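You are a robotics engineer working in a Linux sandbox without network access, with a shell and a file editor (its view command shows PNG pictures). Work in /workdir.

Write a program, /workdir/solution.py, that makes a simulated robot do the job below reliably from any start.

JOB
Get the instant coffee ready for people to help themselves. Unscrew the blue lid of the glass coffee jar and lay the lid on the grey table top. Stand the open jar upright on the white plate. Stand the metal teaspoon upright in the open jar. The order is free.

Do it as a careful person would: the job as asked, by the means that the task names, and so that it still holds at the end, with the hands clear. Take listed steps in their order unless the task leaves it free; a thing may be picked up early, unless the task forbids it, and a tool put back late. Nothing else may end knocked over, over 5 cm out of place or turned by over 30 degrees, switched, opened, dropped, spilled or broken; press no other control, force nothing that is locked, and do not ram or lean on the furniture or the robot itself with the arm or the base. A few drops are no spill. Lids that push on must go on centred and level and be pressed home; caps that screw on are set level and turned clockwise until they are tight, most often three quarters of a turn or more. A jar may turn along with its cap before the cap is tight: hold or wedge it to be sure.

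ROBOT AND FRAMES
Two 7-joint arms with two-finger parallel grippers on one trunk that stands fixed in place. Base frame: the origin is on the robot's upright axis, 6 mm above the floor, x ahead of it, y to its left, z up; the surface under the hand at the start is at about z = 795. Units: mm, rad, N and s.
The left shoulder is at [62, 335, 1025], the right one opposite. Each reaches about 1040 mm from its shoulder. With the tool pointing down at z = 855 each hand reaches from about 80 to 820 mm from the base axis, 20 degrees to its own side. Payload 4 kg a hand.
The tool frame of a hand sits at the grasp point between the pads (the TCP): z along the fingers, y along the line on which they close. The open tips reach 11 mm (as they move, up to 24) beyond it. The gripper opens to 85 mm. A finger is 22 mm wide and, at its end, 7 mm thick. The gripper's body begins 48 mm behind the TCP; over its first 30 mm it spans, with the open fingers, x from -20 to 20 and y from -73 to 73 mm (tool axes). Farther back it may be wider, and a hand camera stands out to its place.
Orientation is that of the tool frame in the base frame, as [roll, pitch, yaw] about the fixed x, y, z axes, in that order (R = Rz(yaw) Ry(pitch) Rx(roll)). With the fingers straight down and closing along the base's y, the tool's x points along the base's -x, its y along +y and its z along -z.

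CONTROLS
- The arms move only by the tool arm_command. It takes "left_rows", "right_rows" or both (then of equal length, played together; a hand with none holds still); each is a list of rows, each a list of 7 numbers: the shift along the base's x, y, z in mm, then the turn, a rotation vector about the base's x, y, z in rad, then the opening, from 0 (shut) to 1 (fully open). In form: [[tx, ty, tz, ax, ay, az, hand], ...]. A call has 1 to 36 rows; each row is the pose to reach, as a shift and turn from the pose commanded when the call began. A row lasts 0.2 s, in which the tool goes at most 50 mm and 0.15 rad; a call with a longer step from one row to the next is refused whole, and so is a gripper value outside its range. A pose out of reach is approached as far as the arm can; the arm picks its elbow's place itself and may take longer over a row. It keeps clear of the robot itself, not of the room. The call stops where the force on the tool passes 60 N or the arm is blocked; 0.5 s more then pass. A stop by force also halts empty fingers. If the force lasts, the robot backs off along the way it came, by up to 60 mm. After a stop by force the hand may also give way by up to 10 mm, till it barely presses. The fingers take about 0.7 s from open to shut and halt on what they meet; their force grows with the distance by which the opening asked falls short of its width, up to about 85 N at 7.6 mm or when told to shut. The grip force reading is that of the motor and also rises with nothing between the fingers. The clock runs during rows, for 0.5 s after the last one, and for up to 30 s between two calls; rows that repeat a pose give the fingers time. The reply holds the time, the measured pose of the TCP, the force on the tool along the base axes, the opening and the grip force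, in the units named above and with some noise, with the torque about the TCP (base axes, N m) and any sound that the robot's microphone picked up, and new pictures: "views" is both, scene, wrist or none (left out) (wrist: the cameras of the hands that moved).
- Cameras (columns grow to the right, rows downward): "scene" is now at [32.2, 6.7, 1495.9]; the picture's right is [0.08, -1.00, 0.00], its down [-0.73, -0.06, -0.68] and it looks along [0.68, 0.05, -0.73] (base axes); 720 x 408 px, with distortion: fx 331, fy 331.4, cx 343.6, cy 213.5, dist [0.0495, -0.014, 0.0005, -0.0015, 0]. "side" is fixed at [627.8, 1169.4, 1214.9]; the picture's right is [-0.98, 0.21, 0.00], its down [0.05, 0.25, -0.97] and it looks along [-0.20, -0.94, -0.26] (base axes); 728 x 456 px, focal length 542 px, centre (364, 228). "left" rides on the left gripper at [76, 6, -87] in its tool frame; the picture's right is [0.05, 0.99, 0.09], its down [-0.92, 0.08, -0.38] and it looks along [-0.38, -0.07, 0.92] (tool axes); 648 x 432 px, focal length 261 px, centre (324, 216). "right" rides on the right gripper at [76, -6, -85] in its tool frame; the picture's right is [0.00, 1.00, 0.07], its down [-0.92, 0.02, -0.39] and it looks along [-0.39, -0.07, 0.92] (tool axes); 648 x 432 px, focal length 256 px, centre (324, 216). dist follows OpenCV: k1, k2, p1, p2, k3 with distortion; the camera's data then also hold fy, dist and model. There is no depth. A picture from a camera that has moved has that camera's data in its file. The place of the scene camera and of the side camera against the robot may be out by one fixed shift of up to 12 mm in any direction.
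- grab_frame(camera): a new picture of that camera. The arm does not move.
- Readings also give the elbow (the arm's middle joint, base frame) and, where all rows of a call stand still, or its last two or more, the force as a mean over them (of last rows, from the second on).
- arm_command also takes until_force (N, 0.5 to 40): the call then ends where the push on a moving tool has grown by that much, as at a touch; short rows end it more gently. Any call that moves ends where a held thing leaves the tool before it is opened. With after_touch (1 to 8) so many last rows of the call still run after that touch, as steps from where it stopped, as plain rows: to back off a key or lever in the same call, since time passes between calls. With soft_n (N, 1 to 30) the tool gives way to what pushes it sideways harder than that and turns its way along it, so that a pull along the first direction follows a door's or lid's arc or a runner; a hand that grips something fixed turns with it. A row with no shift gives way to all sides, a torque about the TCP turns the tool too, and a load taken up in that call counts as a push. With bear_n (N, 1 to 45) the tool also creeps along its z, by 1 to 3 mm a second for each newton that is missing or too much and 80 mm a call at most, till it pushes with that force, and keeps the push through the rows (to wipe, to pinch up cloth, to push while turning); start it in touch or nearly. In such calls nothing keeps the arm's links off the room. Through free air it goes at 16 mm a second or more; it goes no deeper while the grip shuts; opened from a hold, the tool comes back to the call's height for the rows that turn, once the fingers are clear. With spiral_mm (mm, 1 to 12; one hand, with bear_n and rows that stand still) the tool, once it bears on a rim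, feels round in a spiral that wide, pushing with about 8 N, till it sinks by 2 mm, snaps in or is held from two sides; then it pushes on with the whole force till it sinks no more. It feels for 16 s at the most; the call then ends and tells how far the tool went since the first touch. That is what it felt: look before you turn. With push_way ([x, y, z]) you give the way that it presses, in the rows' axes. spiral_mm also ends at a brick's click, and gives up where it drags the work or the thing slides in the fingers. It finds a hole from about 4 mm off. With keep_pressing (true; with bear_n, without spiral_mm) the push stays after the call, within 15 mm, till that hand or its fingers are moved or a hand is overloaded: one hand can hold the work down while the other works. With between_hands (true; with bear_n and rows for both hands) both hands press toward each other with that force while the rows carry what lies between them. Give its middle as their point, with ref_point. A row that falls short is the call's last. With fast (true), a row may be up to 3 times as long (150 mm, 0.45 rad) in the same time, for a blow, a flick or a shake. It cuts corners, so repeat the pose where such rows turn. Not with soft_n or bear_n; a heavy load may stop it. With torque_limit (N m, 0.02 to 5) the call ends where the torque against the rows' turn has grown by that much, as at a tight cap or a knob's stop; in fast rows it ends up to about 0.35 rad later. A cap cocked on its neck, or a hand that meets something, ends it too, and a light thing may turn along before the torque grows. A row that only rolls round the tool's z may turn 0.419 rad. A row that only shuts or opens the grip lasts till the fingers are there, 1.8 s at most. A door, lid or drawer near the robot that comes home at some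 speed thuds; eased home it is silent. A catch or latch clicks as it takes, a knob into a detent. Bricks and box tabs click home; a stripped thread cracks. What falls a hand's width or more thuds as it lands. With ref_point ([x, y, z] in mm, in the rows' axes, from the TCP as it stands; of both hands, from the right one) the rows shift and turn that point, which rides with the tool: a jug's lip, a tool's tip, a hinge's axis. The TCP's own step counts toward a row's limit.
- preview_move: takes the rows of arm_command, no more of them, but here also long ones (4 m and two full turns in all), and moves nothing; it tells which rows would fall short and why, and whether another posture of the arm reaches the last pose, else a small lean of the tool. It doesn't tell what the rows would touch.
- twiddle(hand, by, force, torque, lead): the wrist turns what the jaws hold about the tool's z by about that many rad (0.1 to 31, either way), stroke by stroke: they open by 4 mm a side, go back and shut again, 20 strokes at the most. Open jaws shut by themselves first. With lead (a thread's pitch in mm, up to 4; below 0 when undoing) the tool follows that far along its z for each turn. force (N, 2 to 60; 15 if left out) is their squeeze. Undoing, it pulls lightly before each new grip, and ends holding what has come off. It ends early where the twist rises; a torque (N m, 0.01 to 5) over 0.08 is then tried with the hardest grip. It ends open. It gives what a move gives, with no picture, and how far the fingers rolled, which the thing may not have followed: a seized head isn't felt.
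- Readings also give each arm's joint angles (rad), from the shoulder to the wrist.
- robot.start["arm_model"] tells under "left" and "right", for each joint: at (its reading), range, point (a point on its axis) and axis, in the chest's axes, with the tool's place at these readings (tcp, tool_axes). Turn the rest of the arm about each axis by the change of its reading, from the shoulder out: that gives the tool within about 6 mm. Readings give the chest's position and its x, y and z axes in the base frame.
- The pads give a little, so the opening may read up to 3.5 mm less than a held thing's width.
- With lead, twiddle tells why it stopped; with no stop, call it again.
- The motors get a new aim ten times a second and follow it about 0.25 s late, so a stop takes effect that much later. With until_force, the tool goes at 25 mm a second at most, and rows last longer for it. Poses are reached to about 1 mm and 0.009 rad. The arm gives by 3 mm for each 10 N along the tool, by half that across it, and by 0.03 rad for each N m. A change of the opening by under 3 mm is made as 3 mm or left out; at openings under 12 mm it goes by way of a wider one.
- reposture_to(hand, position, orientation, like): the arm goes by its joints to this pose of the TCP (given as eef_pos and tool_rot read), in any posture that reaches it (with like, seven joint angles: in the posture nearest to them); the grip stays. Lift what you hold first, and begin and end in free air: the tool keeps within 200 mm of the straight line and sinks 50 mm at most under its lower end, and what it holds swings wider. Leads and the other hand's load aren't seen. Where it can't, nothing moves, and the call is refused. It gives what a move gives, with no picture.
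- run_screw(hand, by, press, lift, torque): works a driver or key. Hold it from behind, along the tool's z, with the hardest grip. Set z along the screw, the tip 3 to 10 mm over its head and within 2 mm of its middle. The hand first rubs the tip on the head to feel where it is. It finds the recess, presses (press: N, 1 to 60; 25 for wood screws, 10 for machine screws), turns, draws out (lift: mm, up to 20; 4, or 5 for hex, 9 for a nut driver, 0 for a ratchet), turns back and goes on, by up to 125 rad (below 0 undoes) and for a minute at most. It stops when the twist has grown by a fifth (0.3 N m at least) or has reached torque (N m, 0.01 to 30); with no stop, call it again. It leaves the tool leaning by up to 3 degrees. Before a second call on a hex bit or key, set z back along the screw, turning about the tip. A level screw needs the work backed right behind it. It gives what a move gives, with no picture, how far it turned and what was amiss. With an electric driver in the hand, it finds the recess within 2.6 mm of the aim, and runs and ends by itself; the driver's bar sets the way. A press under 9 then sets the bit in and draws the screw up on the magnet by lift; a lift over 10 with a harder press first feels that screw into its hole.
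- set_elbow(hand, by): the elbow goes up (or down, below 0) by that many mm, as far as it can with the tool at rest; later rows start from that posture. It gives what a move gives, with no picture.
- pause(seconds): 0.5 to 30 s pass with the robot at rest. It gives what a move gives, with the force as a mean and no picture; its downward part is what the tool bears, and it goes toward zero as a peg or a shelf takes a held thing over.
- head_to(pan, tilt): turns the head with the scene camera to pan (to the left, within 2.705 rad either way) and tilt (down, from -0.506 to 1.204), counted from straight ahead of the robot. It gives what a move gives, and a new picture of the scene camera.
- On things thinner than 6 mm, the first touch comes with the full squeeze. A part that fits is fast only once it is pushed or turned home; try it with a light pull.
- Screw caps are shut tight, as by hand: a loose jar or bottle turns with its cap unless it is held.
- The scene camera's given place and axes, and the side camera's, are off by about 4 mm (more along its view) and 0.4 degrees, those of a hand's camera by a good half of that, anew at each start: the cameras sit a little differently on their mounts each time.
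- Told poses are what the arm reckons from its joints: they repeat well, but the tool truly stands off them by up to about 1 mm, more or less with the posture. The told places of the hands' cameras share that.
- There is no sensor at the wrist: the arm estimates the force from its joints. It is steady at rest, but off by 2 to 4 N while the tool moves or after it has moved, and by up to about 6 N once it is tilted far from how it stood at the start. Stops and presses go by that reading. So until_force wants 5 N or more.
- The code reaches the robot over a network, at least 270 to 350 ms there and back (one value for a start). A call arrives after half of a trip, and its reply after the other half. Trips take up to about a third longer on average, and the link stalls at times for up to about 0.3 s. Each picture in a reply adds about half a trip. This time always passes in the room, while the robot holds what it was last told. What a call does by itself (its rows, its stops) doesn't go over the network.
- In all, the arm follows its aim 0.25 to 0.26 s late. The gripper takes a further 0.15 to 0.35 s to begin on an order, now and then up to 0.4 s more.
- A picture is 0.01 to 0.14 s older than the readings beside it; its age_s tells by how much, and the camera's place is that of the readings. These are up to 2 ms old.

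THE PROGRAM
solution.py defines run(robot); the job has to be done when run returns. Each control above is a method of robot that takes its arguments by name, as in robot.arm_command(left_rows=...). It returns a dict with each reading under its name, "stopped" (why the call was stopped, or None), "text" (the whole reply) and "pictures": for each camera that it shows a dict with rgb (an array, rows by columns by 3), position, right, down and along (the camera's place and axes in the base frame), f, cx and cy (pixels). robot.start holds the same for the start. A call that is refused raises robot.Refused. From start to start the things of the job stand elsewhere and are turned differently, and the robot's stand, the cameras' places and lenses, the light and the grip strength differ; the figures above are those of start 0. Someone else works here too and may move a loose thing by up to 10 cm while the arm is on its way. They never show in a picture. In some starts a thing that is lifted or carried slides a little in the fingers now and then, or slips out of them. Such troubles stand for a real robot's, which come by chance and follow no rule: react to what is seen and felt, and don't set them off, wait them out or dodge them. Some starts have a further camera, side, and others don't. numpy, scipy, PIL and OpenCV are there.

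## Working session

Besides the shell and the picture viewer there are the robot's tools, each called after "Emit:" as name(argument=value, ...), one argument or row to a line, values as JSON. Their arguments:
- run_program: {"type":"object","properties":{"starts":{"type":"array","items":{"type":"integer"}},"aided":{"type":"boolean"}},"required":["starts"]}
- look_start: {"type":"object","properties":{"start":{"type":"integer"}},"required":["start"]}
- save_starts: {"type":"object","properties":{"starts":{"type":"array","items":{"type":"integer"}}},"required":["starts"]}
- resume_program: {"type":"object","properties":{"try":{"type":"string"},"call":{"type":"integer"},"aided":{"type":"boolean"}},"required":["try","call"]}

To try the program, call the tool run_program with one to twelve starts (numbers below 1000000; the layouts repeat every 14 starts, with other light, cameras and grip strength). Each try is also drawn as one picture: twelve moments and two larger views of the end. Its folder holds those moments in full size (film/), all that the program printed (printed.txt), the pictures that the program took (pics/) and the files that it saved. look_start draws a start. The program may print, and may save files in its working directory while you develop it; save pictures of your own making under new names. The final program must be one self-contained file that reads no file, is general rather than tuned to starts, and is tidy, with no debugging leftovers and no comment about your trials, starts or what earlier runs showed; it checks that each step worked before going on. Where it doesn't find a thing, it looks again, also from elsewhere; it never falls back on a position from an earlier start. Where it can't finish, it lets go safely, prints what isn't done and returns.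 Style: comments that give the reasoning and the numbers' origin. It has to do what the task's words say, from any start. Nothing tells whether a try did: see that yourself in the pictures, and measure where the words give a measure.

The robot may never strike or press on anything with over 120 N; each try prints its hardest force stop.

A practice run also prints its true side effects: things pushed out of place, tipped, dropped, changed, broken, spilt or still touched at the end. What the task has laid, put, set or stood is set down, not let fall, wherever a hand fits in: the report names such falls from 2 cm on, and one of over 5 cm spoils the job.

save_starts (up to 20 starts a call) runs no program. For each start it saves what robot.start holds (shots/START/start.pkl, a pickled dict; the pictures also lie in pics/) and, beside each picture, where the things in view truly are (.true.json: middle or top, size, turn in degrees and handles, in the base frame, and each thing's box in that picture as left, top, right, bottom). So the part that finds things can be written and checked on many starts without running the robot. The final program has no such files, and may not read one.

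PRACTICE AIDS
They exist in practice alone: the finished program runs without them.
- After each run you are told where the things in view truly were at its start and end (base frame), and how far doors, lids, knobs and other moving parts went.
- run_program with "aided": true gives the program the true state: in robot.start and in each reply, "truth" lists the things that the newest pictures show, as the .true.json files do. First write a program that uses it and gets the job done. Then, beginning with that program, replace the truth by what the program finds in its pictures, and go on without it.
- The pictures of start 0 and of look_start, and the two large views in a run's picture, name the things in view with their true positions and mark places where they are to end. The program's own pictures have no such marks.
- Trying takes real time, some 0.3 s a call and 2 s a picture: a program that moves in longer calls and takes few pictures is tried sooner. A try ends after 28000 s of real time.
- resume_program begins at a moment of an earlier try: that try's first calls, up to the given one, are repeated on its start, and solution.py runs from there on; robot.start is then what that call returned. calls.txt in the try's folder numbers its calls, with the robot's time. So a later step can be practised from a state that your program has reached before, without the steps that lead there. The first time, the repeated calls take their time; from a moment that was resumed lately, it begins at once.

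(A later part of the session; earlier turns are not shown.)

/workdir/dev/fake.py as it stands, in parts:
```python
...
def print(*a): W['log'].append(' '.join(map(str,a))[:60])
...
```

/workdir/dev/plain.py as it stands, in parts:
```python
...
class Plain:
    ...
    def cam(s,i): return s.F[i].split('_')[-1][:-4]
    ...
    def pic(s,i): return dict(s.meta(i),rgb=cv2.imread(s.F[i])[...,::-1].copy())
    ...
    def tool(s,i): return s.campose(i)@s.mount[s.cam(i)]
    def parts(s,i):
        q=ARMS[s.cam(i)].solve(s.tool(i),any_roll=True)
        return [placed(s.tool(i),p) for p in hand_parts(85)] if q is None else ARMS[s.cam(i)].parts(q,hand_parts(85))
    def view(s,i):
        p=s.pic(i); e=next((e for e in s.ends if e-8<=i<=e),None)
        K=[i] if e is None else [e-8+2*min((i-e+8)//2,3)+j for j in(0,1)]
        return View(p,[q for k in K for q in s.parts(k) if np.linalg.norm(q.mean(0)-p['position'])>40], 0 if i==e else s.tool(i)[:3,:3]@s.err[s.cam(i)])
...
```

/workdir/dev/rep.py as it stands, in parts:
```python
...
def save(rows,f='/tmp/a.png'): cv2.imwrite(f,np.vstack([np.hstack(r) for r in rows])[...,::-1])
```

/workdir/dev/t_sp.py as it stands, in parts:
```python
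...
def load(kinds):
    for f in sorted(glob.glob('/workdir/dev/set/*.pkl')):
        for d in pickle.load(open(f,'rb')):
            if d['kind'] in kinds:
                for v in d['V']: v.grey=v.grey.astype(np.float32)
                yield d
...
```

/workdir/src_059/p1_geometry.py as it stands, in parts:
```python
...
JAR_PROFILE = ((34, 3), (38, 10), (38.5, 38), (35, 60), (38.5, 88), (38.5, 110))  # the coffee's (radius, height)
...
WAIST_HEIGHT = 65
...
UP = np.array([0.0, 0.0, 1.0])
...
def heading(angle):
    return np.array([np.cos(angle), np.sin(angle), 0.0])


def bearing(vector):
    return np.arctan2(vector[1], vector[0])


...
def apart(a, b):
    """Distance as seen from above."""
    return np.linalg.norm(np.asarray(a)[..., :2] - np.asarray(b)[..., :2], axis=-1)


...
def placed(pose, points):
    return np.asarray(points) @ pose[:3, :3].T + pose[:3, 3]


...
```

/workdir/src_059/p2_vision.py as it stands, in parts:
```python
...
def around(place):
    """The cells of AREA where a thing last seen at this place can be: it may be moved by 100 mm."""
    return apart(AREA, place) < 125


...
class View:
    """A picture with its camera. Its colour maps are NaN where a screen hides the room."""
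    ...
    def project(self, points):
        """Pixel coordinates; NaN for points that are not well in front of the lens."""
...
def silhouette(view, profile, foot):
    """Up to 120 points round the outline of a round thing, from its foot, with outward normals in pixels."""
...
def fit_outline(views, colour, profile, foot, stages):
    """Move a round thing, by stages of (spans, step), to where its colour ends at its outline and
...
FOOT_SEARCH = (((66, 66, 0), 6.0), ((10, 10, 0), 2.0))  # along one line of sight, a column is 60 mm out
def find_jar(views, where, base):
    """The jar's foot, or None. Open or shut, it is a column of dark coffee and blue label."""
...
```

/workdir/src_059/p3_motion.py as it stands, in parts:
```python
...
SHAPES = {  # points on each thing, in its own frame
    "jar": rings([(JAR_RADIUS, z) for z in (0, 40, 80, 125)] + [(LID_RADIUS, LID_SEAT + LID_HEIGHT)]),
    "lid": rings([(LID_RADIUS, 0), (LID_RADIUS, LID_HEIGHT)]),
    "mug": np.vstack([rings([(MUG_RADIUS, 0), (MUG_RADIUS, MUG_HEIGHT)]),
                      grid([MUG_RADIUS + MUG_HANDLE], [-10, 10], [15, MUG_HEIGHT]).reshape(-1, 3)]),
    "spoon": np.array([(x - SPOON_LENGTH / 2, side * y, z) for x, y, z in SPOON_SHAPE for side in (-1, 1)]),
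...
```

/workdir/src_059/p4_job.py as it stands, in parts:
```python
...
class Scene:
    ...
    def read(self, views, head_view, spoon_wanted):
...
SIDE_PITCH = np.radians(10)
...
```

View /workdir/runs/059_start140/film.png

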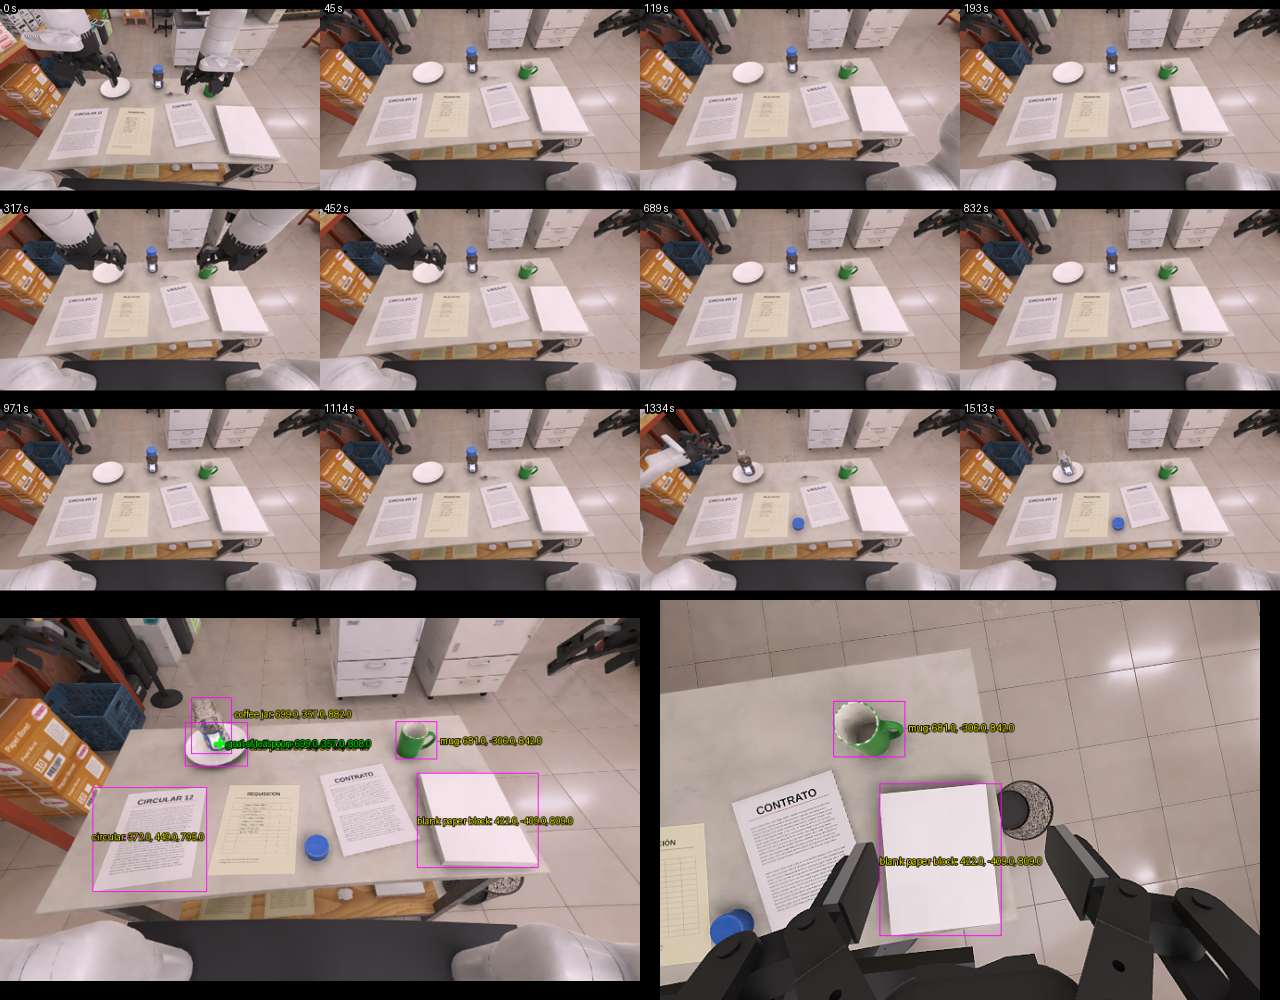

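```bash
cd /workdir && grep -n "^def \|^class " src/p*.py | grep -v p4_job | head -120; sed -n '/^def fit_outline/,/^def find_mug/p' src/p3*.py
```

```text
src/p1_geometry.py:50:def unit(vector):
src/p1_geometry.py:54:def heading(angle):
src/p1_geometry.py:58:def bearing(vector):
src/p1_geometry.py:62:def wrap(angle):
src/p1_geometry.py:66:def apart(a, b):
src/p1_geometry.py:71:def make_pose(position, z, x):
src/p1_geometry.py:80:def shift(vector):
src/p1_geometry.py:86:def turn(vector, centre=(0, 0, 0)):
src/p1_geometry.py:94:def turn_between(start, end):
src/p1_geometry.py:98:def placed(pose, points):
src/p1_geometry.py:102:def grid(xs, ys, zs=0.0):
src/p1_geometry.py:108:def rings(profile, count=12):
src/p1_geometry.py:114:def tube(start, end, radius):
src/p1_geometry.py:122:def tip_reach(opening):
src/p1_geometry.py:128:def hand_parts(opening):
src/p1_geometry.py:145:class Arm:
src/p2_vision.py:10:def cell_of(place):
src/p2_vision.py:15:def around(place):
src/p2_vision.py:20:def local_contrast(image, reach):
src/p2_vision.py:26:class View:
src/p2_vision.py:82:def search(score, start, spans, step):
src/p2_vision.py:92:def camera_error(pictures_and_tools):
src/p2_vision.py:115:def table_height(views, guess):
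src/p2_vision.py:128:def silhouette(view, profile, foot):
src/p2_vision.py:143:def fit_outline(views, colour, profile, foot, stages):
src/p2_vision.py:174:def disc_mean(image, radius):
src/p2_vision.py:179:def peaks(scores, count, gap):
src/p2_vision.py:185:def columns(views, colour, where, base, heights, radius, vote=np.nanmin):
src/p2_vision.py:200:def find_lid(views, where, bases):
src/p2_vision.py:218:def find_jar(views, where, base):
src/p2_vision.py:231:def find_clear_jar(views, where, base):
src/p2_vision.py:239:def find_mug(views, where, table):
src/p2_vision.py:255:def edge_field(view, points):
src/p2_vision.py:265:def along_outline(field, outline):
src/p2_vision.py:284:def find_plate(views, where, table):
src/p2_vision.py:295:def flat_edges(views, table):
src/p2_vision.py:301:def find_table_top(views, head_view, table, rough_middle):
src/p2_vision.py:339:def bare_room(views, table, on_table):
src/p2_vision.py:354:def spoon_outline():
src/p2_vision.py:364:def fit_spoon(views, guess):
src/p2_vision.py:392:def spoon_match(glitter, edges, angle):
src/p2_vision.py:411:def find_spoons(views, where, ground):
src/p3_motion.py:18:class Setback(Exception):
src/p3_motion.py:22:def between(start, end, count):
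src/p3_motion.py:28:class Rig:
```

```bash
cd /workdir && cat > /tmp/t.py <<'E'
exec(open('/workdir/dev/plain.py').read())
P=Plain('059_start140'); jar=np.array([738,64,795.])
rows=[]
for i in P.close[:8]:
    V=P.view(i); seen=find_jar([V],around(jar),jar[2]); print(i,os.path.basename(P.F[i]),None if seen is None else (seen-jar).round(1))
    im=P.pic(i)['rgb']
    for c,col in((jar,(0,255,0)),(seen,(255,0,0))):
        if c is None: continue
        for q in V.project(SHAPES['jar']+c):
            if np.isfinite(q).all(): cv2.circle(im,tuple(np.round(q).astype(int)),1,col,-1)
    rows.append(im)
save([rows[:2],rows[2:4]])
E
python /tmp/t.py
```

```text
9 032_left.png [-1.  3.  0.]
10 034_left.png [ 6. -4.  0.]
20 067_left.png [-0.5  3.   0. ]
21 069_left.png [ 3.5 26.5  0. ]
31 098_left.png [-0.5  2.5  0. ]
32 101_left.png [0. 2. 0.]
42 129_left.png [-0.5  2.5  0. ]
43 131_left.png [ 3.5 26.   0. ]
```

View /tmp/a.png

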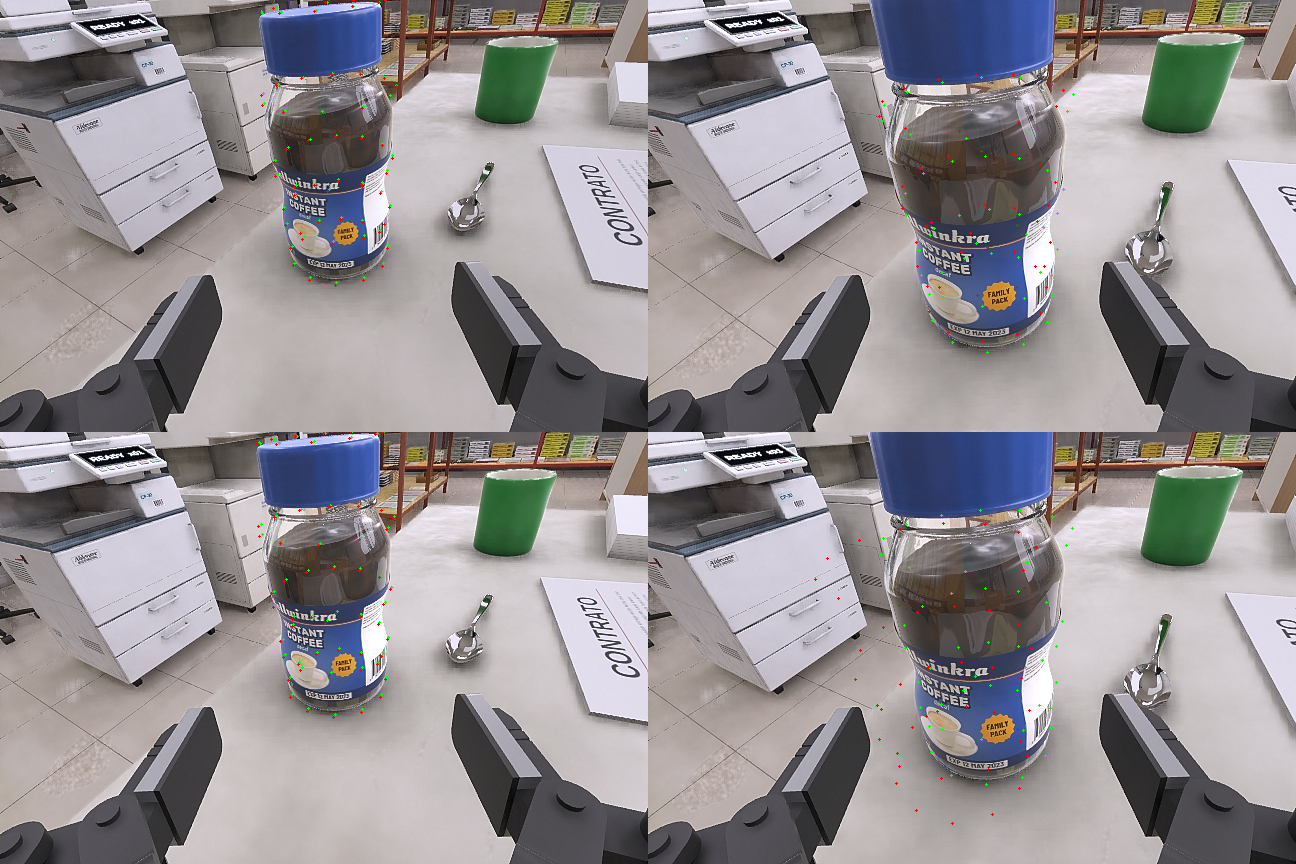

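```bash
cd /workdir && sed -n '1,254p' src/p2_vision.py; sed -n 1,48p src/p1_geometry.py
```

```text
# ---------------------------------------------------------------------------------------------
# Seeing. There is no depth, so each finder proposes places in space and asks the pictures.
# ---------------------------------------------------------------------------------------------

AREA = grid(np.arange(170, 1000, 2.0), np.arange(-740, 740, 2.0))  # all that the arms reach


def cell_of(place):
    cell = np.round((place[:2] - AREA[0, 0, :2]) / 2).astype(int)
    return tuple(np.clip(cell, 0, np.subtract(AREA.shape[:2], 1)))


def around(place):
    """The cells of AREA where a thing last seen at this place can be: it may be moved by 100 mm."""
    return apart(AREA, place) < 125


def local_contrast(image, reach):
    """The range of an image's values within so many pixels."""
    steps = itertools.product(range(-reach, reach + 1), repeat=2)
    return np.ptp([np.roll(image, step, (0, 1)) for step in steps], axis=0)


class View:
    """A picture with its camera. Its colour maps are NaN where a screen hides the room."""

    def __init__(self, picture, screens=(), correction=0.0):
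        self.origin = np.array(picture["position"]) + correction
        self.axes = np.array([picture[name] for name in ("right", "down", "along")])
        self.focal = np.array([picture["f"], picture.get("fy", picture["f"])])
        self.centre = np.array([picture["cx"], picture["cy"]]) - 0.5
        self.distortion = picture.get("dist")

        rgb = cv2.GaussianBlur(picture["rgb"].astype(np.float32), (0, 0), 0.6) + 8  # 8 calms the blacks
        rgb[self.covered(screens, rgb.shape[:2])] = np.nan
        # Table, floor and paper fill most of any picture and are all but neutral, so dividing
        # by the medians takes out both colour cast and exposure.
        rgb /= np.nanmedian(rgb / rgb.mean(-1, keepdims=True), axis=(0, 1)) * np.nanmedian(rgb)
        red, green, blue = np.moveaxis(rgb, -1, 0)
        self.light, self.grey = np.log(rgb), np.log(rgb.mean(-1))
        self.blue = np.clip(8 * (0.88 - np.maximum(red, green) / blue), 0, 1)
        self.green = np.clip(8 * (0.88 - np.maximum(red, blue) / green), 0, 1)
        dark = np.clip(5 * (0.75 - rgb.mean(-1)), 0, 1)
        self.coffee_or_label = np.maximum(dark, self.blue) * (1 - self.green)
        self.busy = np.clip(8 * (local_contrast(self.grey, 2) - 0.15), 0, 1)

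    def covered(self, screens, shape):
        """The pixels behind convex clouds of points, with a margin of 5."""
        mask = np.zeros(shape, np.uint8)
        for screen in screens:
            pixels = self.project(screen)
            pixels = pixels[np.isfinite(pixels[:, 0])].astype(np.int32)
            if len(pixels) > 2:
                cv2.fillConvexPoly(mask, cv2.convexHull(pixels), 1)
        return cv2.dilate(mask, np.ones((11, 11))) > 0

    def hide(self, screens):
        """Blank tall things out of the grey map, in which flat things are looked for."""
        self.grey[self.covered(screens, self.grey.shape)] = np.nan

    def project(self, points):
        """Pixel coordinates; NaN for points that are not well in front of the lens."""
        local = (points - self.origin) @ self.axes.T
        xy = local[..., :2] / np.where(local[..., 2:] > 10, local[..., 2:], np.nan)
        if self.distortion is not None:
            # The polynomial holds only inside the picture; its skew terms stay under a pixel.
            k1, k2 = self.distortion[:2]
            square = np.minimum((xy * xy).sum(-1, keepdims=True), 3)
            xy = xy * (1 + square * (k1 + square * k2))
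        return (xy * self.focal + self.centre).astype(np.float32)

    def at(self, image, points, nudge=0.0):
        """What one of the colour maps shows at points in space, optionally some pixels aside."""
        pixels = np.nan_to_num(self.project(points) + np.float32(nudge), nan=-9)
        values = cv2.remap(image, pixels.reshape(len(pixels), -1, 2), None, cv2.INTER_LINEAR,
                           borderValue=(np.nan,) * 3)
        return values.reshape(pixels.shape[:-1] + image.shape[2:])


def search(score, start, spans, step):
    """The point within the spans (x, y, z) that scores best, coarsely and then finely."""
    best, spans = np.array(start, float), np.array(spans, float)
    for _ in range(2):
        points = best + grid(*(np.arange(-s, s + step / 2, step) for s in spans)).reshape(-1, 3)
        scores = np.nan_to_num(score(points))
        best, spans, step = points[np.argmax(scores)], np.minimum(spans, step), step / 4
    return best, scores.max()


def camera_error(pictures_and_tools):
    """By how much a hand's camera is off its told place (tool axes), from its own open fingers.

    The jar leaves the fingers 5 mm a side, and the told place alone may be out by nearly that.
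    """
    steps = np.linspace(0, 1, 8)[:, None]
    edges = (((10, 43.5, 10), (10, 48, 10), (0.6, 0, 0.6)),  # a pad's outline: from, to, outward
             ((7, 42.5, 11), (-7, 42.5, 11), (0, -0.9, 0)),
             ((-11, 42.5, 6), (-11, 42.5, -12), (0, -0.9, 0)))
    finger = np.vstack([np.hstack([a + steps * np.subtract(b, a), np.tile(out, (8, 1))]) for a, b, out in edges])
    outline, outward = np.hsplit(np.vstack([finger, finger * (1, -1, 1, 1, -1, 1)]), 2)
    views = [(View(picture), tool) for picture, tool in pictures_and_tools]

    def dark_on_light(errors):
        points = outline - errors[:, None]
        rises = [view.at(view.grey, placed(tool, points + outward))
                 - view.at(view.grey, placed(tool, points - outward)) for view, tool in views]
        return np.nanmean(rises, axis=(0, 2))

    error, contrast = search(dark_on_light, (0, 0, 0), (9, 9, 9), 1.0)
    return error if contrast > 0.25 else np.zeros(3)


def table_height(views, guess):
    """The height at which the print on the papers coincides in the pictures. The thick pad of paper
    can draw it up by 20 mm."""
    def agreement(height):
        layers = [view.at(view.grey, AREA[20:-40, 80:-80] + height * UP) for view in views]
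        details = [np.nan_to_num(np.clip(cv2.GaussianBlur(a, (0, 0), 1) - cv2.GaussianBlur(a, (0, 0), 3), -.05, .05))
                   for a in layers]
        return sum(np.sum(a * b) for a, b in itertools.combinations(details, 2))

    rough = max(guess + np.arange(-40, 41, 4.0), key=agreement)
    return max(rough + np.arange(-3, 3.1, 0.5), key=agreement) - 2  # the sheets are 0 to 4 mm thick


def silhouette(view, profile, foot):
    """Up to 120 points round the outline of a round thing, from its foot, with outward normals in pixels."""
    surface = rings(profile, 48)
    pixels = view.project(surface + foot)
    corners = cv2.convexHull(pixels, returnPoints=False)[:, 0]
    corners = np.append(corners, corners[0])
    sides = np.diff(pixels[corners], axis=0)
    along = np.append(0, np.cumsum(np.linalg.norm(sides, axis=1)))
    marks = np.arange(0, along[-1] - 1, max(3, along[-1] / 120))
    points = np.column_stack([np.interp(marks, along, c) for c in surface[corners].T])
    radii, heights = np.transpose(profile)
    points[:, :2] = unit(points[:, :2]) * np.interp(points[:, 2:], heights, radii)  # a hull spans a waist
    return points, unit(sides[:, ::-1] * (1, -1))[np.searchsorted(along, marks, "right") - 1]


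def fit_outline(views, colour, profile, foot, stages):
    """Move a round thing, by stages of (spans, step), to where its colour ends at its outline and
    lighter ground begins. Gives its foot and a score."""
    def score(feet):
        values = []
        for view, points, outward in outlines:
            def drop(image, reach):
                inside, outside = (view.at(image, feet[:, None] + points, n * outward) for n in (-reach, reach))
                return inside - outside

            lighter = np.maximum(-drop(view.light, 1).min(-1), 0)
            shade = getattr(view, colour)
            values.append(lighter / (lighter + 0.4) + 0.3 * (drop(shade, 1) + drop(shade, 4)))
        # An outline that is partly hidden must not win by what little shows of it.
        return np.nansum(np.hstack(values), 1) / np.maximum(np.isfinite(np.hstack(values)).sum(1), fullest)

    for spans, step in stages:
        outlines = []
        for view in views:
            if np.isfinite(view.project(rings(profile, 48) + foot)).all():
                points, normals = silhouette(view, profile, foot)
                # The two samples lie one search step apart, so that no edge falls between the trials.
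                pixels = 0.6 * step * view.focal[0] / np.linalg.norm(points.mean(0) + foot - view.origin)
                outlines.append((view, points, normals * max(1.2, pixels)))
        if not outlines:
            return foot, 0.0
        fullest = 0.9 * max(len(points) for _, points, _ in outlines)
        foot, best = search(score, foot, spans, step)
    return foot, best


def disc_mean(image, radius):
    kernel = cv2.getStructuringElement(cv2.MORPH_ELLIPSE, (2 * int(radius) + 1,) * 2).astype(np.float32)
    return cv2.filter2D(image, -1, kernel / kernel.sum())


def peaks(scores, count, gap):
    """Cells of the highest local maxima that lie at least the gap apart."""
    tops = np.argwhere((scores == ndimage.maximum_filter(scores, 2 * gap + 1)) & (scores > 0.02))
    return [tuple(cell) for cell in tops[np.argsort(-scores[tuple(tops.T)])[:count]]]


def columns(views, colour, where, base, heights, radius, vote=np.nanmin):
    """Likely feet, each with a score, of an upright thing of that colour and radius.

    By default a point in space counts only if every view that sees it shows the colour there,
    which leaves out whatever stands on the floor beyond the table.
    """
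    points = AREA[::2, ::2] + base * UP
    filled = np.zeros(points.shape[:2], np.float32)
    for height in heights:
        seen = np.array([view.at(getattr(view, colour), points + height * UP) for view in views])
        filled += np.where(np.isfinite(seen).sum(0) >= min(2, len(views)), vote(seen, 0), 0) / len(heights)
    scores = 4 / 3 * (disc_mean(filled, radius / 4) - disc_mean(filled, radius / 2))  # disc less ring
    return [(points[cell], scores[cell]) for cell in peaks(scores * where[::2, ::2], 4, 12)]


def find_lid(views, where, bases):
    """The middle of the lid's lower edge, if that is at about one of the given heights; else None."""
    profile = ((LID_RADIUS, 0), (LID_RADIUS - 1, LID_HEIGHT - 2), (LID_RADIUS - 3, LID_HEIGHT))
    leeway = 12 if len(views) > 1 else 0  # one view alone cannot tell height from size
    # Lying, it is behind the jar in some views, so they need not all agree.
    found = [one for base in bases
             for one in columns(views, "blue", where, base, [LID_HEIGHT / 2], LID_RADIUS, np.nanmean)]
    foot, filled = max(found, key=lambda one: one[1], default=(None, 0))
    if filled < 0.4:
        return None
    foot, outline = fit_outline(views, "blue", profile, foot, [((12, 12, leeway), 3.0), ((2, 2, leeway / 6), 2.0)])
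    note("lid", foot, outline, filled)
    return foot if outline > 0.55 else None


FOOT_SEARCH = (((66, 66, 0), 6.0), ((10, 10, 0), 2.0))  # along one line of sight, a column is 60 mm out


def find_jar(views, where, base):
    """The jar's foot, or None. Open or shut, it is a column of dark coffee and blue label."""
    # Each further view carves more off the column, but makes the outline surer.
    least_outline, least_filled = (0.45, 0.08) if len(views) > 1 else (0.38, 0.15)
    fits = []
    for foot, filled in columns(views, "coffee_or_label", where, base, (20, 45, 70, 95), JAR_RADIUS):
        foot, outline = fit_outline(views, "coffee_or_label", JAR_PROFILE, foot, FOOT_SEARCH)
        note("jar", foot, outline, filled)
        if where[cell_of(foot)] and outline > least_outline and filled > least_filled:
            fits.append((outline, foot))
    return max(fits, key=lambda fit: fit[0], default=(0, None))[1]


def find_clear_jar(views, where, base):
    """Where its coffee is too loose to make it dark, the jar is still a column full of small contrasts."""
    found = columns(views, "busy", where, base, (20, 50, 80, 110, 140), JAR_RADIUS)
    note("clear", found[:2])
    least = 0.22 if len(views) > 1 else 0.33  # in a survey the jar scores 0.3 or more, print 0.15 at most
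    return next((foot for foot, score in found if score > least), None)


def find_mug(views, where, table):
    """The green mug's pose, x toward its handle, or None."""
    profile = ((MUG_RADIUS, 2), (MUG_RADIUS, MUG_HEIGHT))
    handle = grid(MUG_RADIUS + np.arange(10, MUG_HANDLE, 6), [0], np.arange(20, 85, 8)).reshape(-1, 3)
    # From above only its white inside shows, so here the views need not all agree.
    for foot, score in columns(views, "green", where, table, (5, 20, 35), MUG_RADIUS, np.nanmean):
        note("mug", foot, score)
        if score > 0.1:
            foot, _ = fit_outline(views, "green", profile, foot, FOOT_SEARCH)
            poses = [shift(foot) @ turn(angle * UP) for angle in np.radians(np.arange(0, 360, 10))]
            points, body = np.array([placed(pose, handle) for pose in poses]), [rings(profile, 24) + foot]
            beside_body = [view.at(view.green * ~view.covered(body, view.green.shape), points) for view in views]
            return poses[np.argmax(np.nansum(beside_body, (0, 2)))]
    return None


"""Open the coffee jar, lay its lid on the table, stand it on the plate and stand the spoon in it.

The program works in rounds: it surveys the table, does the first step that is still missing and
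surveys again. A thing that was moved or has slipped away is thus simply found anew.

  Jar:   one hand holds it by its waist from the side, the other unscrews the lid from above and
         lays it on bare table top; then the first hand carries the jar low over to the plate.
  Spoon: it is shorter than the jar is deep, so it can be set down in there only by fingers that
         point along it. One hand picks it off the table and offers the handle to the other.

Lengths are in mm, forces in N, angles in rad. A pose is a 4 x 4 matrix in the base frame.
"""
import functools
import itertools
import warnings

import cv2
import numpy as np
from scipy import ndimage
from scipy.spatial import cKDTree
from scipy.spatial.transform import Rotation

warnings.filterwarnings("ignore", category=RuntimeWarning)  # NaN stands for "not seen" throughout

# Sizes of the things, as measured on them. Fits and grips allow for a few percent either way.
JAR_PROFILE = ((34, 3), (38, 10), (38.5, 38), (35, 60), (38.5, 88), (38.5, 110))  # the coffee's (radius, height)
JAR_RADIUS, JAR_HEIGHT, JAR_FLOOR = 40, 163, 7
WAIST_HEIGHT = 65
LID_RADIUS, LID_HEIGHT, LID_SEAT = 32.5, 26, 141  # seat: the lid's lower edge over the jar's foot
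PLATE_RADIUS, PLATE_HEIGHT, PLATE_FLOOR, PLATE_WELL = 100, 20, 6, 60
WELL_PLAY = 22  # the jar's foot is 26 mm smaller than the plate's flat well; 4 go to seeing
MUG_RADIUS, MUG_HEIGHT, MUG_HANDLE = 39, 95, 38
TABLE_DEPTH, TABLE_WIDTH = 600, 1200
TABLE_GUESS = 795  # the top's height as the task gives it; the survey measures it
SPOON_LENGTH, SPOON_NECK = 140, 94
SPOON_SHAPE = np.array([  # from the handle's end: distance, half width, height over the table
    (0, 2.5, 2), (5, 4.8, 3), (50, 3.9, 8), (85, 2.2, 13), (94, 3.5, 11), (100, 9.5, 11),
    (107, 13, 11), (116, 14.5, 11), (126, 13, 11), (134, 9, 11), (140, 2, 11)])

UP = np.array([0.0, 0.0, 1.0])
SIDE = {"left": 1, "right": -1}
OTHER = {"left": "right", "right": "left"}
FULL_OPENING = 85


# ---------------------------------------------------------------------------------------------
# Geometry and the robot's body
# ---------------------------------------------------------------------------------------------
```

```bash
cd /workdir && cat src/p3_motion.py; cat dev/allread.py; ls dev
```

```text
# ---------------------------------------------------------------------------------------------
# Moving
# ---------------------------------------------------------------------------------------------

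TOUCH_FORCE = 6  # just over the 2 to 4 N by which the force reading drifts in motion
SHAPES = {  # points on each thing, in its own frame
    "jar": rings([(JAR_RADIUS, z) for z in (0, 40, 80, 125)] + [(LID_RADIUS, LID_SEAT + LID_HEIGHT)]),
    "lid": rings([(LID_RADIUS, 0), (LID_RADIUS, LID_HEIGHT)]),
    "mug": np.vstack([rings([(MUG_RADIUS, 0), (MUG_RADIUS, MUG_HEIGHT)]),
                      grid([MUG_RADIUS + MUG_HANDLE], [-10, 10], [15, MUG_HEIGHT]).reshape(-1, 3)]),
    "spoon": np.array([(x - SPOON_LENGTH / 2, side * y, z) for x, y, z in SPOON_SHAPE for side in (-1, 1)]),
}
GRIP_WIDTHS = {"jar": (69, 83.5), "lid": (57, 70), "spoon": (1.2, 33)}  # readings that mean "held"


class Setback(Exception):
    """A step did not work out. The hands let go, and the table is surveyed anew."""


def between(start, end, count):
    """So many poses on the straight way from one pose to another, the last being the end."""
    move, spin = end[:3, 3] - start[:3, 3], turn_between(start, end)
    return [shift(move * t) @ turn(spin * t, start[:3, 3]) @ start for t in np.arange(1, count + 1) / count]


class Rig:
    """The robot with its last readings, what its hands hold and what they must keep clear of."""

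    def __init__(self, robot):
        self.robot, self.state = robot, robot.start
        self.arms = {hand: Arm(robot.start, hand) for hand in SIDE}
        self.asked = {hand: self.width(hand) for hand in SIDE}
        self.camera_error = {hand: np.zeros(3) for hand in SIDE}
        self.loads = {}  # hand: (name of the thing, its pose in the tool frame)
        # Upright cylinders as (name, foot, radius, height). Until the first survey the jar
        # could stand anywhere on a top whose height is known only roughly.
        self.obstacles = [("table", TABLE_GUESS * UP, np.inf, JAR_HEIGHT + 50)]

    def call(self, control, **arguments):
        self.state = getattr(self.robot, control)(**arguments)
        return self.state["stopped"]

    def tool(self, hand):
        pose = shift(self.state[hand + "_eef_pos"])
        pose[:3, :3] = Rotation.from_euler("xyz", self.state[hand + "_tool_rot"]).as_matrix()
        return pose

    def angles(self, hand):
        return np.array(self.state[hand + "_joint angles"])

    def width(self, hand):
        return self.state[hand + "_grip_width"]

    def held(self, hand):
        """The pose of what the hand holds."""
        if hand not in self.loads:
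            raise Setback(f"the {hand} hand has lost what it held")
        return self.tool(hand) @ self.loads[hand][1]

    def holder(self, name):
        """The hand that holds the thing, or None. The fingers' opening tells if it has slipped out."""
        for hand, (load, _) in list(self.loads.items()):
            if not GRIP_WIDTHS[load][0] < self.width(hand) < GRIP_WIDTHS[load][1]:
                del self.loads[hand]
        return next((hand for hand, (load, _) in self.loads.items() if load == name), None)

    def parts(self, hand, angles=None, opening=None, loaded=False):
        """The arm as clouds of points, by default as it stands and without its load."""
        on_tool = hand_parts(round(self.width(hand) if opening is None else opening))
        if loaded and hand in self.loads:
            on_tool = on_tool + [placed(self.loads[hand][1], SHAPES[self.loads[hand][0]])]
        return self.arms[hand].parts(self.angles(hand) if angles is None else angles, on_tool)

    def shoot(self, camera, arms_in_front=SIDE):
        """A new picture, the parts of the robot that may show in it, and the tool that it rides on."""
        picture = self.robot.grab_frame(camera=camera)["pictures"][camera]
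        screens = [part for hand in arms_in_front for part in self.parts(hand)
                   if np.linalg.norm(part.mean(0) - picture["position"]) > 40]  # not its own housing
        return picture, screens, self.tool(camera) if camera in SIDE else np.eye(4)

    def look(self, camera, shot=None):
        picture, screens, tool = shot or self.shoot(camera)
        return View(picture, screens, tool[:3, :3] @ self.camera_error.get(camera, np.zeros(3)))

    def gap(self, points, ignore=()):
        """The least distance from the points to an obstacle."""
        return min([np.maximum(apart(points, foot) - radius, points[..., 2] - foot[2] - height).min()
                    for name, foot, radius, height in self.obstacles if name not in ignore], default=np.inf)

    def arm_gap(self, hand, postures, opening=None):
        """The least distance from the arm in these postures to the other arm, loads included."""
        other = cKDTree(np.vstack(self.parts(OTHER[hand], loaded=True)))
        points = np.vstack([part for angles in postures for part in self.parts(hand, angles, opening, True)])
        return other.query(points, distance_upper_bound=150)[0].min()

    def feasible(self, hand, poses, opening, margin, ignore=("table",), coming_from=None):
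        """The arm's postures in the poses, if it reaches them all and keeps the margin; else None."""
        postures = self.arms[hand].follow(poses, coming_from)
        if postures and all(self.gap(np.vstack(self.parts(hand, one, opening)), ignore) > margin for one in postures):
            return postures
        return None

    def strain(self, hand, poses, coming_from=None):
        """How near the poses take the joints to the ends of their ranges; inf if out of reach."""
        arm = self.arms[hand]
        postures = arm.follow(poses, coming_from)
        if postures is None:
            return np.inf
        return np.mean(((2 * np.array(postures) - arm.low - arm.high) / (arm.high - arm.low)) ** 4)

    def outward(self, hand, point):
        return heading(bearing(point - self.arms[hand].shoulder))

    def leaning(self, hand, pose, most, pivot=None):
        """The pose, leant about the pivot toward the shoulder no more than its reach needs; or None."""
        pivot = pose[:3, 3] if pivot is None else pivot
        axis = np.cross(self.outward(hand, pivot), UP)
        options = (turn(axis * lean, pivot) @ pose for lean in np.arange(0, most + 1e-6, 0.025))
        return next((option for option in options if self.arms[hand].solve(option, any_roll=True) is not None), None)

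    def above(self, hand, pose, height):
        return None if pose is None else self.leaning(hand, shift(height * UP) @ pose, 0.5)

    def move(self, hand, poses, step=40.0, force=None, correcting=False):
        """Go through the poses in straight rows. With a force, tells whether a touch ended the move."""
        if any(pose is None for pose in poses):
            raise Setback("a move is out of reach")
        path = [self.tool(hand)]
        for pose in poses:
            rows = max(np.linalg.norm(pose[:3, 3] - path[-1][:3, 3]) / step,
                       np.linalg.norm(turn_between(path[-1], pose)) / 0.12, 1)
            path += between(path[-1], pose, int(np.ceil(rows)))
        for first in range(1, len(path), 36):
            start, opening = self.tool(hand), min(self.asked[hand] / FULL_OPENING, 1)
            rows = [np.r_[pose[:3, 3] - start[:3, 3], turn_between(start, pose), opening].tolist()
                    for pose in path[first:first + 36]]
            stopped = self.call("arm_command", **{hand + "_rows": rows}, **({"until_force": force} if force else {}))
            if stopped and force and "force" in stopped:
                return True
            if stopped:
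                raise Setback(stopped)
        if np.linalg.norm(self.tool(hand)[:3, 3] - path[-1][:3, 3]) <= 8:
            return False
        if correcting:
            raise Setback(f"the {hand} hand fell short of its aim")
        # Rows count from the commanded pose, and the other hand may have pulled the tool off that.
        return self.move(hand, path[-1:], step, force, correcting=True)

    def feel(self, hand, way, force=TOUCH_FORCE):
        """Creep along a vector and tell whether the hand met something. At 2 mm a row, the stop's
        delay of 0.25 s adds under 10 N."""
        return self.move(hand, [shift(way) @ self.tool(hand)], 2.0, force)

    def grip(self, hand, opening):
        self.asked[hand] = opening
        self.call("arm_command", **{hand + "_rows": [[0.0] * 6 + [float(opening) / FULL_OPENING]] * 2})

    def take(self, hand, name, pose):
        """Shut the fingers on a thing at that pose, and tell by their opening whether they have it."""
        self.grip(hand, 0)
        if GRIP_WIDTHS[name][0] < self.width(hand) < GRIP_WIDTHS[name][1]:
            self.loads[hand] = (name, np.linalg.solve(self.tool(hand), pose))
        return hand in self.loads

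    def release(self, hand, opening=FULL_OPENING):
        self.grip(hand, opening)
        self.loads.pop(hand, None)

    def close_on(self, hand, name):
        """Shut the fingers to just under a thing's width, and tell whether it is between them."""
        self.grip(hand, max(GRIP_WIDTHS[name][0] - 3, 0))
        return self.width(hand) > GRIP_WIDTHS[name][0]

    def leave(self, hand, name, way_out, opening=FULL_OPENING):
        """Let go of a thing that has been set down, and draw back through the poses to just clear of it.
        It can cling to the open hand, so there the fingers feel for it and, if need be, set it down anew."""
        if self.holder(name) != hand:
            raise Setback(f"the {name} has slipped out")
        start = self.tool(hand)
        self.release(hand, opening)
        for _ in range(3):
            self.move(hand, [shift((self.tool(hand) - start)[:3, 3]) @ pose for pose in way_out], 8.0)
            came_along = self.close_on(hand, name)
            if came_along:
                self.move(hand, way_out[-2::-1] + [start], 4.0, TOUCH_FORCE)
            self.release(hand, opening)
            if not came_along:
                return
        raise Setback(f"the {name} does not come free of the hand")

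    def travel(self, hand, pose):
        """Go to a pose by the joints. Where something is in the way, the whole arm is raised about
        its shoulder at one end of the way or both, which is within reach from any posture."""
        arm, start = self.arms[hand], self.angles(hand)
        goal = None if pose is None else arm.solve(pose)
        if goal is None:
            raise Setback(f"the {hand} hand cannot reach its aim")
        if np.allclose(self.tool(hand)[:3], pose[:3], atol=(0.02, 0.02, 0.02, 2)) and start[5] * goal[5] > 0:
            return

        def steps(a, b):
            return np.linspace(a, b, 2 + int(np.abs((b - a) * (12, 12, 8, 10, 4, 6, 3)).max()))[1:]

        def slack(postures):
            """By how much the arm keeps over 35 mm from things and 50 mm from the other arm."""
            return min(min(self.gap(np.vstack(self.parts(hand, angles, loaded=True))) for angles in postures) - 35,
                       self.arm_gap(hand, postures) - 50)

        enough = min(0, slack([start, goal]) - 2)
        raised, best = -arm.signs * np.eye(7)[1], (-np.inf, None)
        for first, last in sorted(itertools.product((0, 0.15, 0.35, 0.6), repeat=2), key=sum):
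            route = [start] + [start + first * raised] * (first > 0) + [goal + last * raised] * (last > 0) + [goal]
            best = max(best, (slack(np.vstack([steps(*leg) for leg in zip(route, route[1:])])), route),
                       key=lambda option: option[0])
            if best[0] >= enough:
                break
        if best[0] < min(enough, -20):
            raise Setback(f"the {hand} arm has no clear way")
        for angles in [angles for leg in zip(best[1], best[1][1:]) for angles in arm.stages(*leg)]:
            aim = arm.chain(angles)[1]
            try:
                stopped = self.call("reposture_to", hand=hand, position=aim[:3, 3].tolist(), like=angles.tolist(),
                                    orientation=Rotation.from_matrix(aim[:3, :3]).as_euler("xyz").tolist())
                if stopped:
                    raise Setback(stopped)
            except self.robot.Refused:  # it wants more room between the hands than rows do
                self.move(hand, [arm.chain(step)[1] for step in steps(self.angles(hand), angles)])
# first survey of each recorded try through Scene.read, against the truth
exec(open('/workdir/dev/plain.py').read())
from multiprocessing import Pool
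cv2.setNumThreads(1)
class R: 
    def holder(s,n): return None
def one(name):
    s=int(name.split('start')[1]); T={}
    for f in glob.glob(f'/workdir/shots/{s}/pics/*.true.json'):
        for t in json.load(open(f))['things']: T[t['name']]=t
    if not T: return ''
    N={}
    def nt(k,*a): N.setdefault(k,[]).append(a)
    globals()['note']=nt
    P=Plain(name); sc=Scene(R()); V,H=P.survey(0); sc.read(V,H,True)
    def e(p,n): return -1 if p is None else (apart(p,np.array(T[n]['centre'])) if n in T else np.nan)
    sp=[x[2] for x in N['spoons'][0][0]]+[0,0]
    return '%4d tab %3.0f z %4.1f | plate %3.0f %.2f | jar %3.0f lid %.2f %.2f | mug %3.0f %.2f | spoon %3.0f %.2f %.2f'%(s,apart(N['table'][0][1],np.array(T['sorting table top']['top'])),sc.table-T['coffee jar']['foot_top_z'][0],e(sc.plate,'side plate'),N['rim'][0][1],e(sc.jar,'coffee jar'),*N['lid'][-1][1:],e(None if sc.mug is None else sc.mug[:3,3],'mug'),N['mug'][0][1],e(None if sc.spoon is None else sc.spoon[:3,3],'teaspoon'),sp[0],sp[1])
names=[os.path.basename(d) for r in sys.argv[1:] for d in sorted(glob.glob(f'/workdir/runs/{r}_*'))]
for r in Pool(2).imap(one,names): print(r,flush=True)
allread.py
cam.py
cands.pkl
cov.py
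e1.py
e2.py
e3.py
e4.py
e5.py
e6.py
e7.py
e8.py
e9.py
ends.py
exp_drag.py
exp_pinch.py
exp_print.py
fake.py
feats.pkl
final_026.py
final_041.py
final_049.py
final_051.py
final_058.py
final_059.py
hgt.py
hooks.py
inhand.py
lib0.py
marg.pkl
mk_side.py
mkset.py
mkset2.py
mkset3.py
model0.py
moves.py
off.py
picks.py
plain.py
rep.py
resume.py
seq.py
set
set2
set2.idx
side.pkl
t1.py
t2.py
t3.py
t_ab.py
t_bare.py
t_face.py
t_h.py
t_hem.py
t_lidw.py
t_marg.py
t_mug.py
t_s2.py
t_s3.py
t_s4.py
t_s5.py
t_short.py
t_side.py
t_side2.py
t_sp.py
t_tr.py
t_tr2.py
t_tr3.py
t_tr4.py
tab2.py
tabcache.py
tabeval.py
wrap.py
```

```bash
cd /workdir && ls runs | sed 's/_start.*//' | uniq -c | tr '\n' ' '; nproc; cat > dev/mk_side2.py <<'E'
# all close side looks at the jar in tries of final builds
exec(open('/workdir/dev/plain.py').read())
from multiprocessing import Pool
cv2.setNumThreads(1)
def one(name):
    out=[]
    try: P=Plain(name)
    except Exception as e: print(name,e); return out
    prev=None
    for i in P.close:
        T=P.tool(i)
        if abs(T[2,2]+np.sin(SIDE_PITCH))<0.03 and T[2,0]>0.95 and T[2,3]<920:
            stage=1 if prev==i-1 else 0; prev=i
            foot=placed(T,((130,65)[stage]+4)*UP)-WAIST_HEIGHT*UP
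            p=P.pic(i); out.append(dict(name=name,i=i,stage=stage,foot=foot,T=T,pic=p,screens=[q for q in P.parts(i) if np.linalg.norm(q.mean(0)-p['position'])>40],corr=T[:3,:3]@P.err[P.cam(i)]))
    return out
names=[os.path.basename(d) for r in sys.argv[1:] for d in sorted(glob.glob(f'/workdir/runs/{r}_*'))]
D=sum(Pool(2).map(one,names),[]); pickle.dump(D,open('/workdir/dev/side2.pkl','wb')); print(len(D))
E
time python dev/mk_side2.py 049 050 051 058 059
```

```text
      1 002       1 003       1 004       1 005       1 006       1 007       1 008       1 009       1 010      12 011       2 012       2 013       1 014       1 015       8 016       8 017       1 018      10 019       7 020       8 021       1 022       1 023       1 024       1 025      12 026       1 027       1 028       1 029       1 030       6 031       1 032       1 033       1 034       1 035       1 036       1 037       1 038       1 039       6 040      12 041      12 042       1 043       4 044       5 047       3 048      12 049      12 050      12 053       1 054       1 055       1 056       1 057      12 058      12 059 2
142
real	0m19.850s
user	0m32.837s
sys	0m4.623s
```

```bash
cd /workdir && python dev/mk_side2.py 049 050 053 058 059; cat > dev/t_side3.py <<'E'
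exec(open('/workdir/dev/plain.py').read())
from multiprocessing import Pool
cv2.setNumThreads(1)
D=pickle.load(open('/workdir/dev/side2.pkl','rb'))
def one(k):
    d=D[k]; V=View(d['pic'],d['screens'],d['corr']); foot=d['foot']; N=[]
    globals()['note']=lambda k,*a:N.append(a)
    seen=find_jar([V],around(foot),foot[2])
    a=heading(bearing(d['T'][:3,2])); b=np.cross(UP,a)
    rel=lambda p:'   --    --' if p is None else '%5.1f %5.1f'%((p-foot)@a,(p-foot)@b)
    loc,sc=fit_outline([V],'coffee_or_label',JAR_PROFILE,foot,FOOT_SEARCH[1:])
    best=max([n[1] for n in N],default=0)
    flag=seen is None or apart(seen,foot)>7 or apart(loc,foot)>7 or sc<0.45
    return flag,sc,'%3d %s %3d s%d | %s %.2f | %s %.2f'%(k,d['name'],d['i'],d['stage'],rel(seen),best,rel(loc),sc)
R=Pool(2).map(one,range(len(D)))
for f,sc,t in R:
    if f: print(t)
print(np.percentile([sc for f,sc,t in R if not f],[0,5,25,50,75,100]).round(2))
E
python dev/t_side3.py
```

```text
167
  3 049_start84  10 s1 |   8.1   1.4 0.44 |   0.0   0.0 0.48
  5 049_start84  21 s1 |   7.2   2.8 0.44 |   6.7   2.7 0.45
 11 049_start87  10 s1 |  10.0   2.0 0.58 |   9.9   2.2 0.59
 12 049_start88   9 s0 |  -2.5   0.8 0.44 |  -7.3  -0.7 0.43
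 13 049_start88  10 s1 |  25.7  -4.8 0.45 |   0.8  -1.3 0.47
 14 049_start88  20 s0 |  -6.7  -0.6 0.44 |  -6.9  -0.4 0.43
 15 049_start88  21 s1 |  27.3  -5.3 0.45 |   8.7  -3.2 0.47
 17 049_start89  10 s1 |   7.3  -0.7 0.53 |   1.5  -0.2 0.53
 34 050_start103   9 s0 |  -2.2  -0.6 0.53 |   9.8  -2.5 0.50
 35 050_start103  10 s1 |  -7.7  -4.5 0.44 |   6.5  -0.6 0.52
 46 050_start96  20 s1 |  32.8  -9.4 0.43 |  -0.7  -1.3 0.43
 50 050_start98  10 s1 | -18.3  15.0 0.41 |   7.8   0.7 0.45
 51 050_start98  20 s0 |  43.2   9.8 0.38 |  -2.8  -0.5 0.44
 52 050_start98  21 s1 |  -6.6  12.3 0.38 |   7.5   0.3 0.41
 62 053_start109  10 s1 |   8.0  -0.3 0.68 |   1.6  -0.2 0.70
 63 053_start110   9 s0 |    --    -- 0.38 |  -3.2  -0.5 0.44
 64 053_start110  19 s0 |    --    -- 0.37 |  -2.9  -0.1 0.45
 65 053_start110  20 s1 |  39.8 -11.6 0.40 |  -0.7  -1.3 0.39
 75 053_start115  10 s1 |   7.7   1.3 0.67 |   7.0   0.5 0.67
 76 053_start116   9 s0 |  -3.4   1.7 0.45 |  -3.6   1.8 0.45
 95 058_start124  10 s1 |  41.3 -11.1 0.46 |  -0.5  -0.9 0.45
 99 058_start126  10 s1 |  -7.8  11.0 0.39 |   4.7  -0.2 0.41
101 058_start126  21 s1 |  28.6   7.9 0.42 |  -0.3  -0.4 0.43
105 058_start128  10 s1 |   9.3   1.0 0.58 |   9.4   1.2 0.57
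106 059_start129   9 s0 |   8.7  -1.0 0.62 |   8.6  -0.7 0.62
108 059_start130   9 s0 |  -2.5   0.3 0.41 |  -2.5   0.1 0.40
109 059_start130  10 s1 |   7.2  -2.6 0.47 |   7.1  -2.5 0.48
124 059_start138   9 s0 |  32.8  -1.9 0.46 |  -3.1   0.6 0.41
125 059_start138  19 s0 |  34.4  -2.9 0.45 |  -4.0   0.0 0.41
126 059_start138  20 s1 |  24.9  -4.0 0.46 |  -0.9   0.5 0.37
128 059_start138  32 s1 |  20.1  -2.7 0.40 |   0.3  -0.6 0.41
130 059_start138  43 s1 |  23.8  -1.6 0.40 |   1.4  -0.5 0.43
134 059_start140  10 s1 | -17.3  16.0 0.42 |   9.2   1.0 0.43
136 059_start140  21 s1 | -21.0  17.2 0.40 |   7.6   1.4 0.44
138 059_start140  32 s1 | -17.2  16.7 0.40 |   9.9   1.1 0.42
140 059_start140  43 s1 | -16.4  16.3 0.42 |   8.8   1.2 0.42
142 059_start140  54 s1 | -16.8  16.2 0.41 |   7.2   1.7 0.44
144 059_start140  65 s1 | -17.8  16.3 0.41 |   6.3   1.2 0.43
146 059_start140  76 s1 | -19.4  15.6 0.40 |   8.2   0.4 0.45
148 059_start140  87 s1 | -19.6  16.7 0.42 |   9.9   1.1 0.45
150 059_start140  98 s1 | -21.0  17.3 0.41 |   6.8   2.0 0.43
152 059_start140 109 s1 | -18.4  16.6 0.41 |   8.7   1.3 0.44
154 059_start140 120 s1 | -21.7  17.0 0.41 |   7.0   1.3 0.43
156 059_start140 131 s1 |   1.3   0.4 0.41 |   7.1   2.4 0.41
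158 059_start140 142 s1 | -16.8  15.6 0.41 |   7.4   1.0 0.45
160 059_start140 153 s1 | -19.0  16.2 0.40 |   7.9   1.9 0.45
162 059_start140 164 s1 | -19.2  17.6 0.42 |   9.0   1.7 0.44
164 059_start140 175 s1 | -16.5  17.4 0.39 |   9.3   2.2 0.44
166 059_start140 186 s1 | -19.7  16.9 0.41 |   8.8   1.2 0.42
[0.5 0.5 0.5 0.6 0.7 0.8]
```

```bash
cd /workdir && cat > /tmp/t.py <<'E'
exec(open('/workdir/dev/plain.py').read())
D=pickle.load(open('/workdir/dev/side2.pkl','rb'))
ims=[];ms=[]
for k in [13,35,46,50,63,65,95,99,105,106,124,126,11,75]:
    d=D[k]; V=View(d['pic'],d['screens'],d['corr']); im=d['pic']['rgb'].copy()
    pts,_=silhouette(V,JAR_PROFILE,d['foot'])
    for q in V.project(pts+d['foot']): cv2.circle(im,tuple(np.round(q).astype(int)),1,(0,255,0),-1)
    h,w=im.shape[:2]; c=int(V.project(d['foot']+60*UP)[0])
    m=(np.nan_to_num(V.coffee_or_label)*255).astype(np.uint8)[...,None].repeat(3,2)
    f=lambda a:cv2.resize(a[:,c-int(h*.3):c+int(h*.3)],(200,333),interpolation=cv2.INTER_AREA)
    o=f(im); cv2.putText(o,str(k),(2,12),0,.5,(255,255,0)); ims.append(o); ms.append(f(m))
save([ims[:7],ms[:7],ims[7:],ms[7:]])
E
python /tmp/t.py
```

```text
(no output)
```

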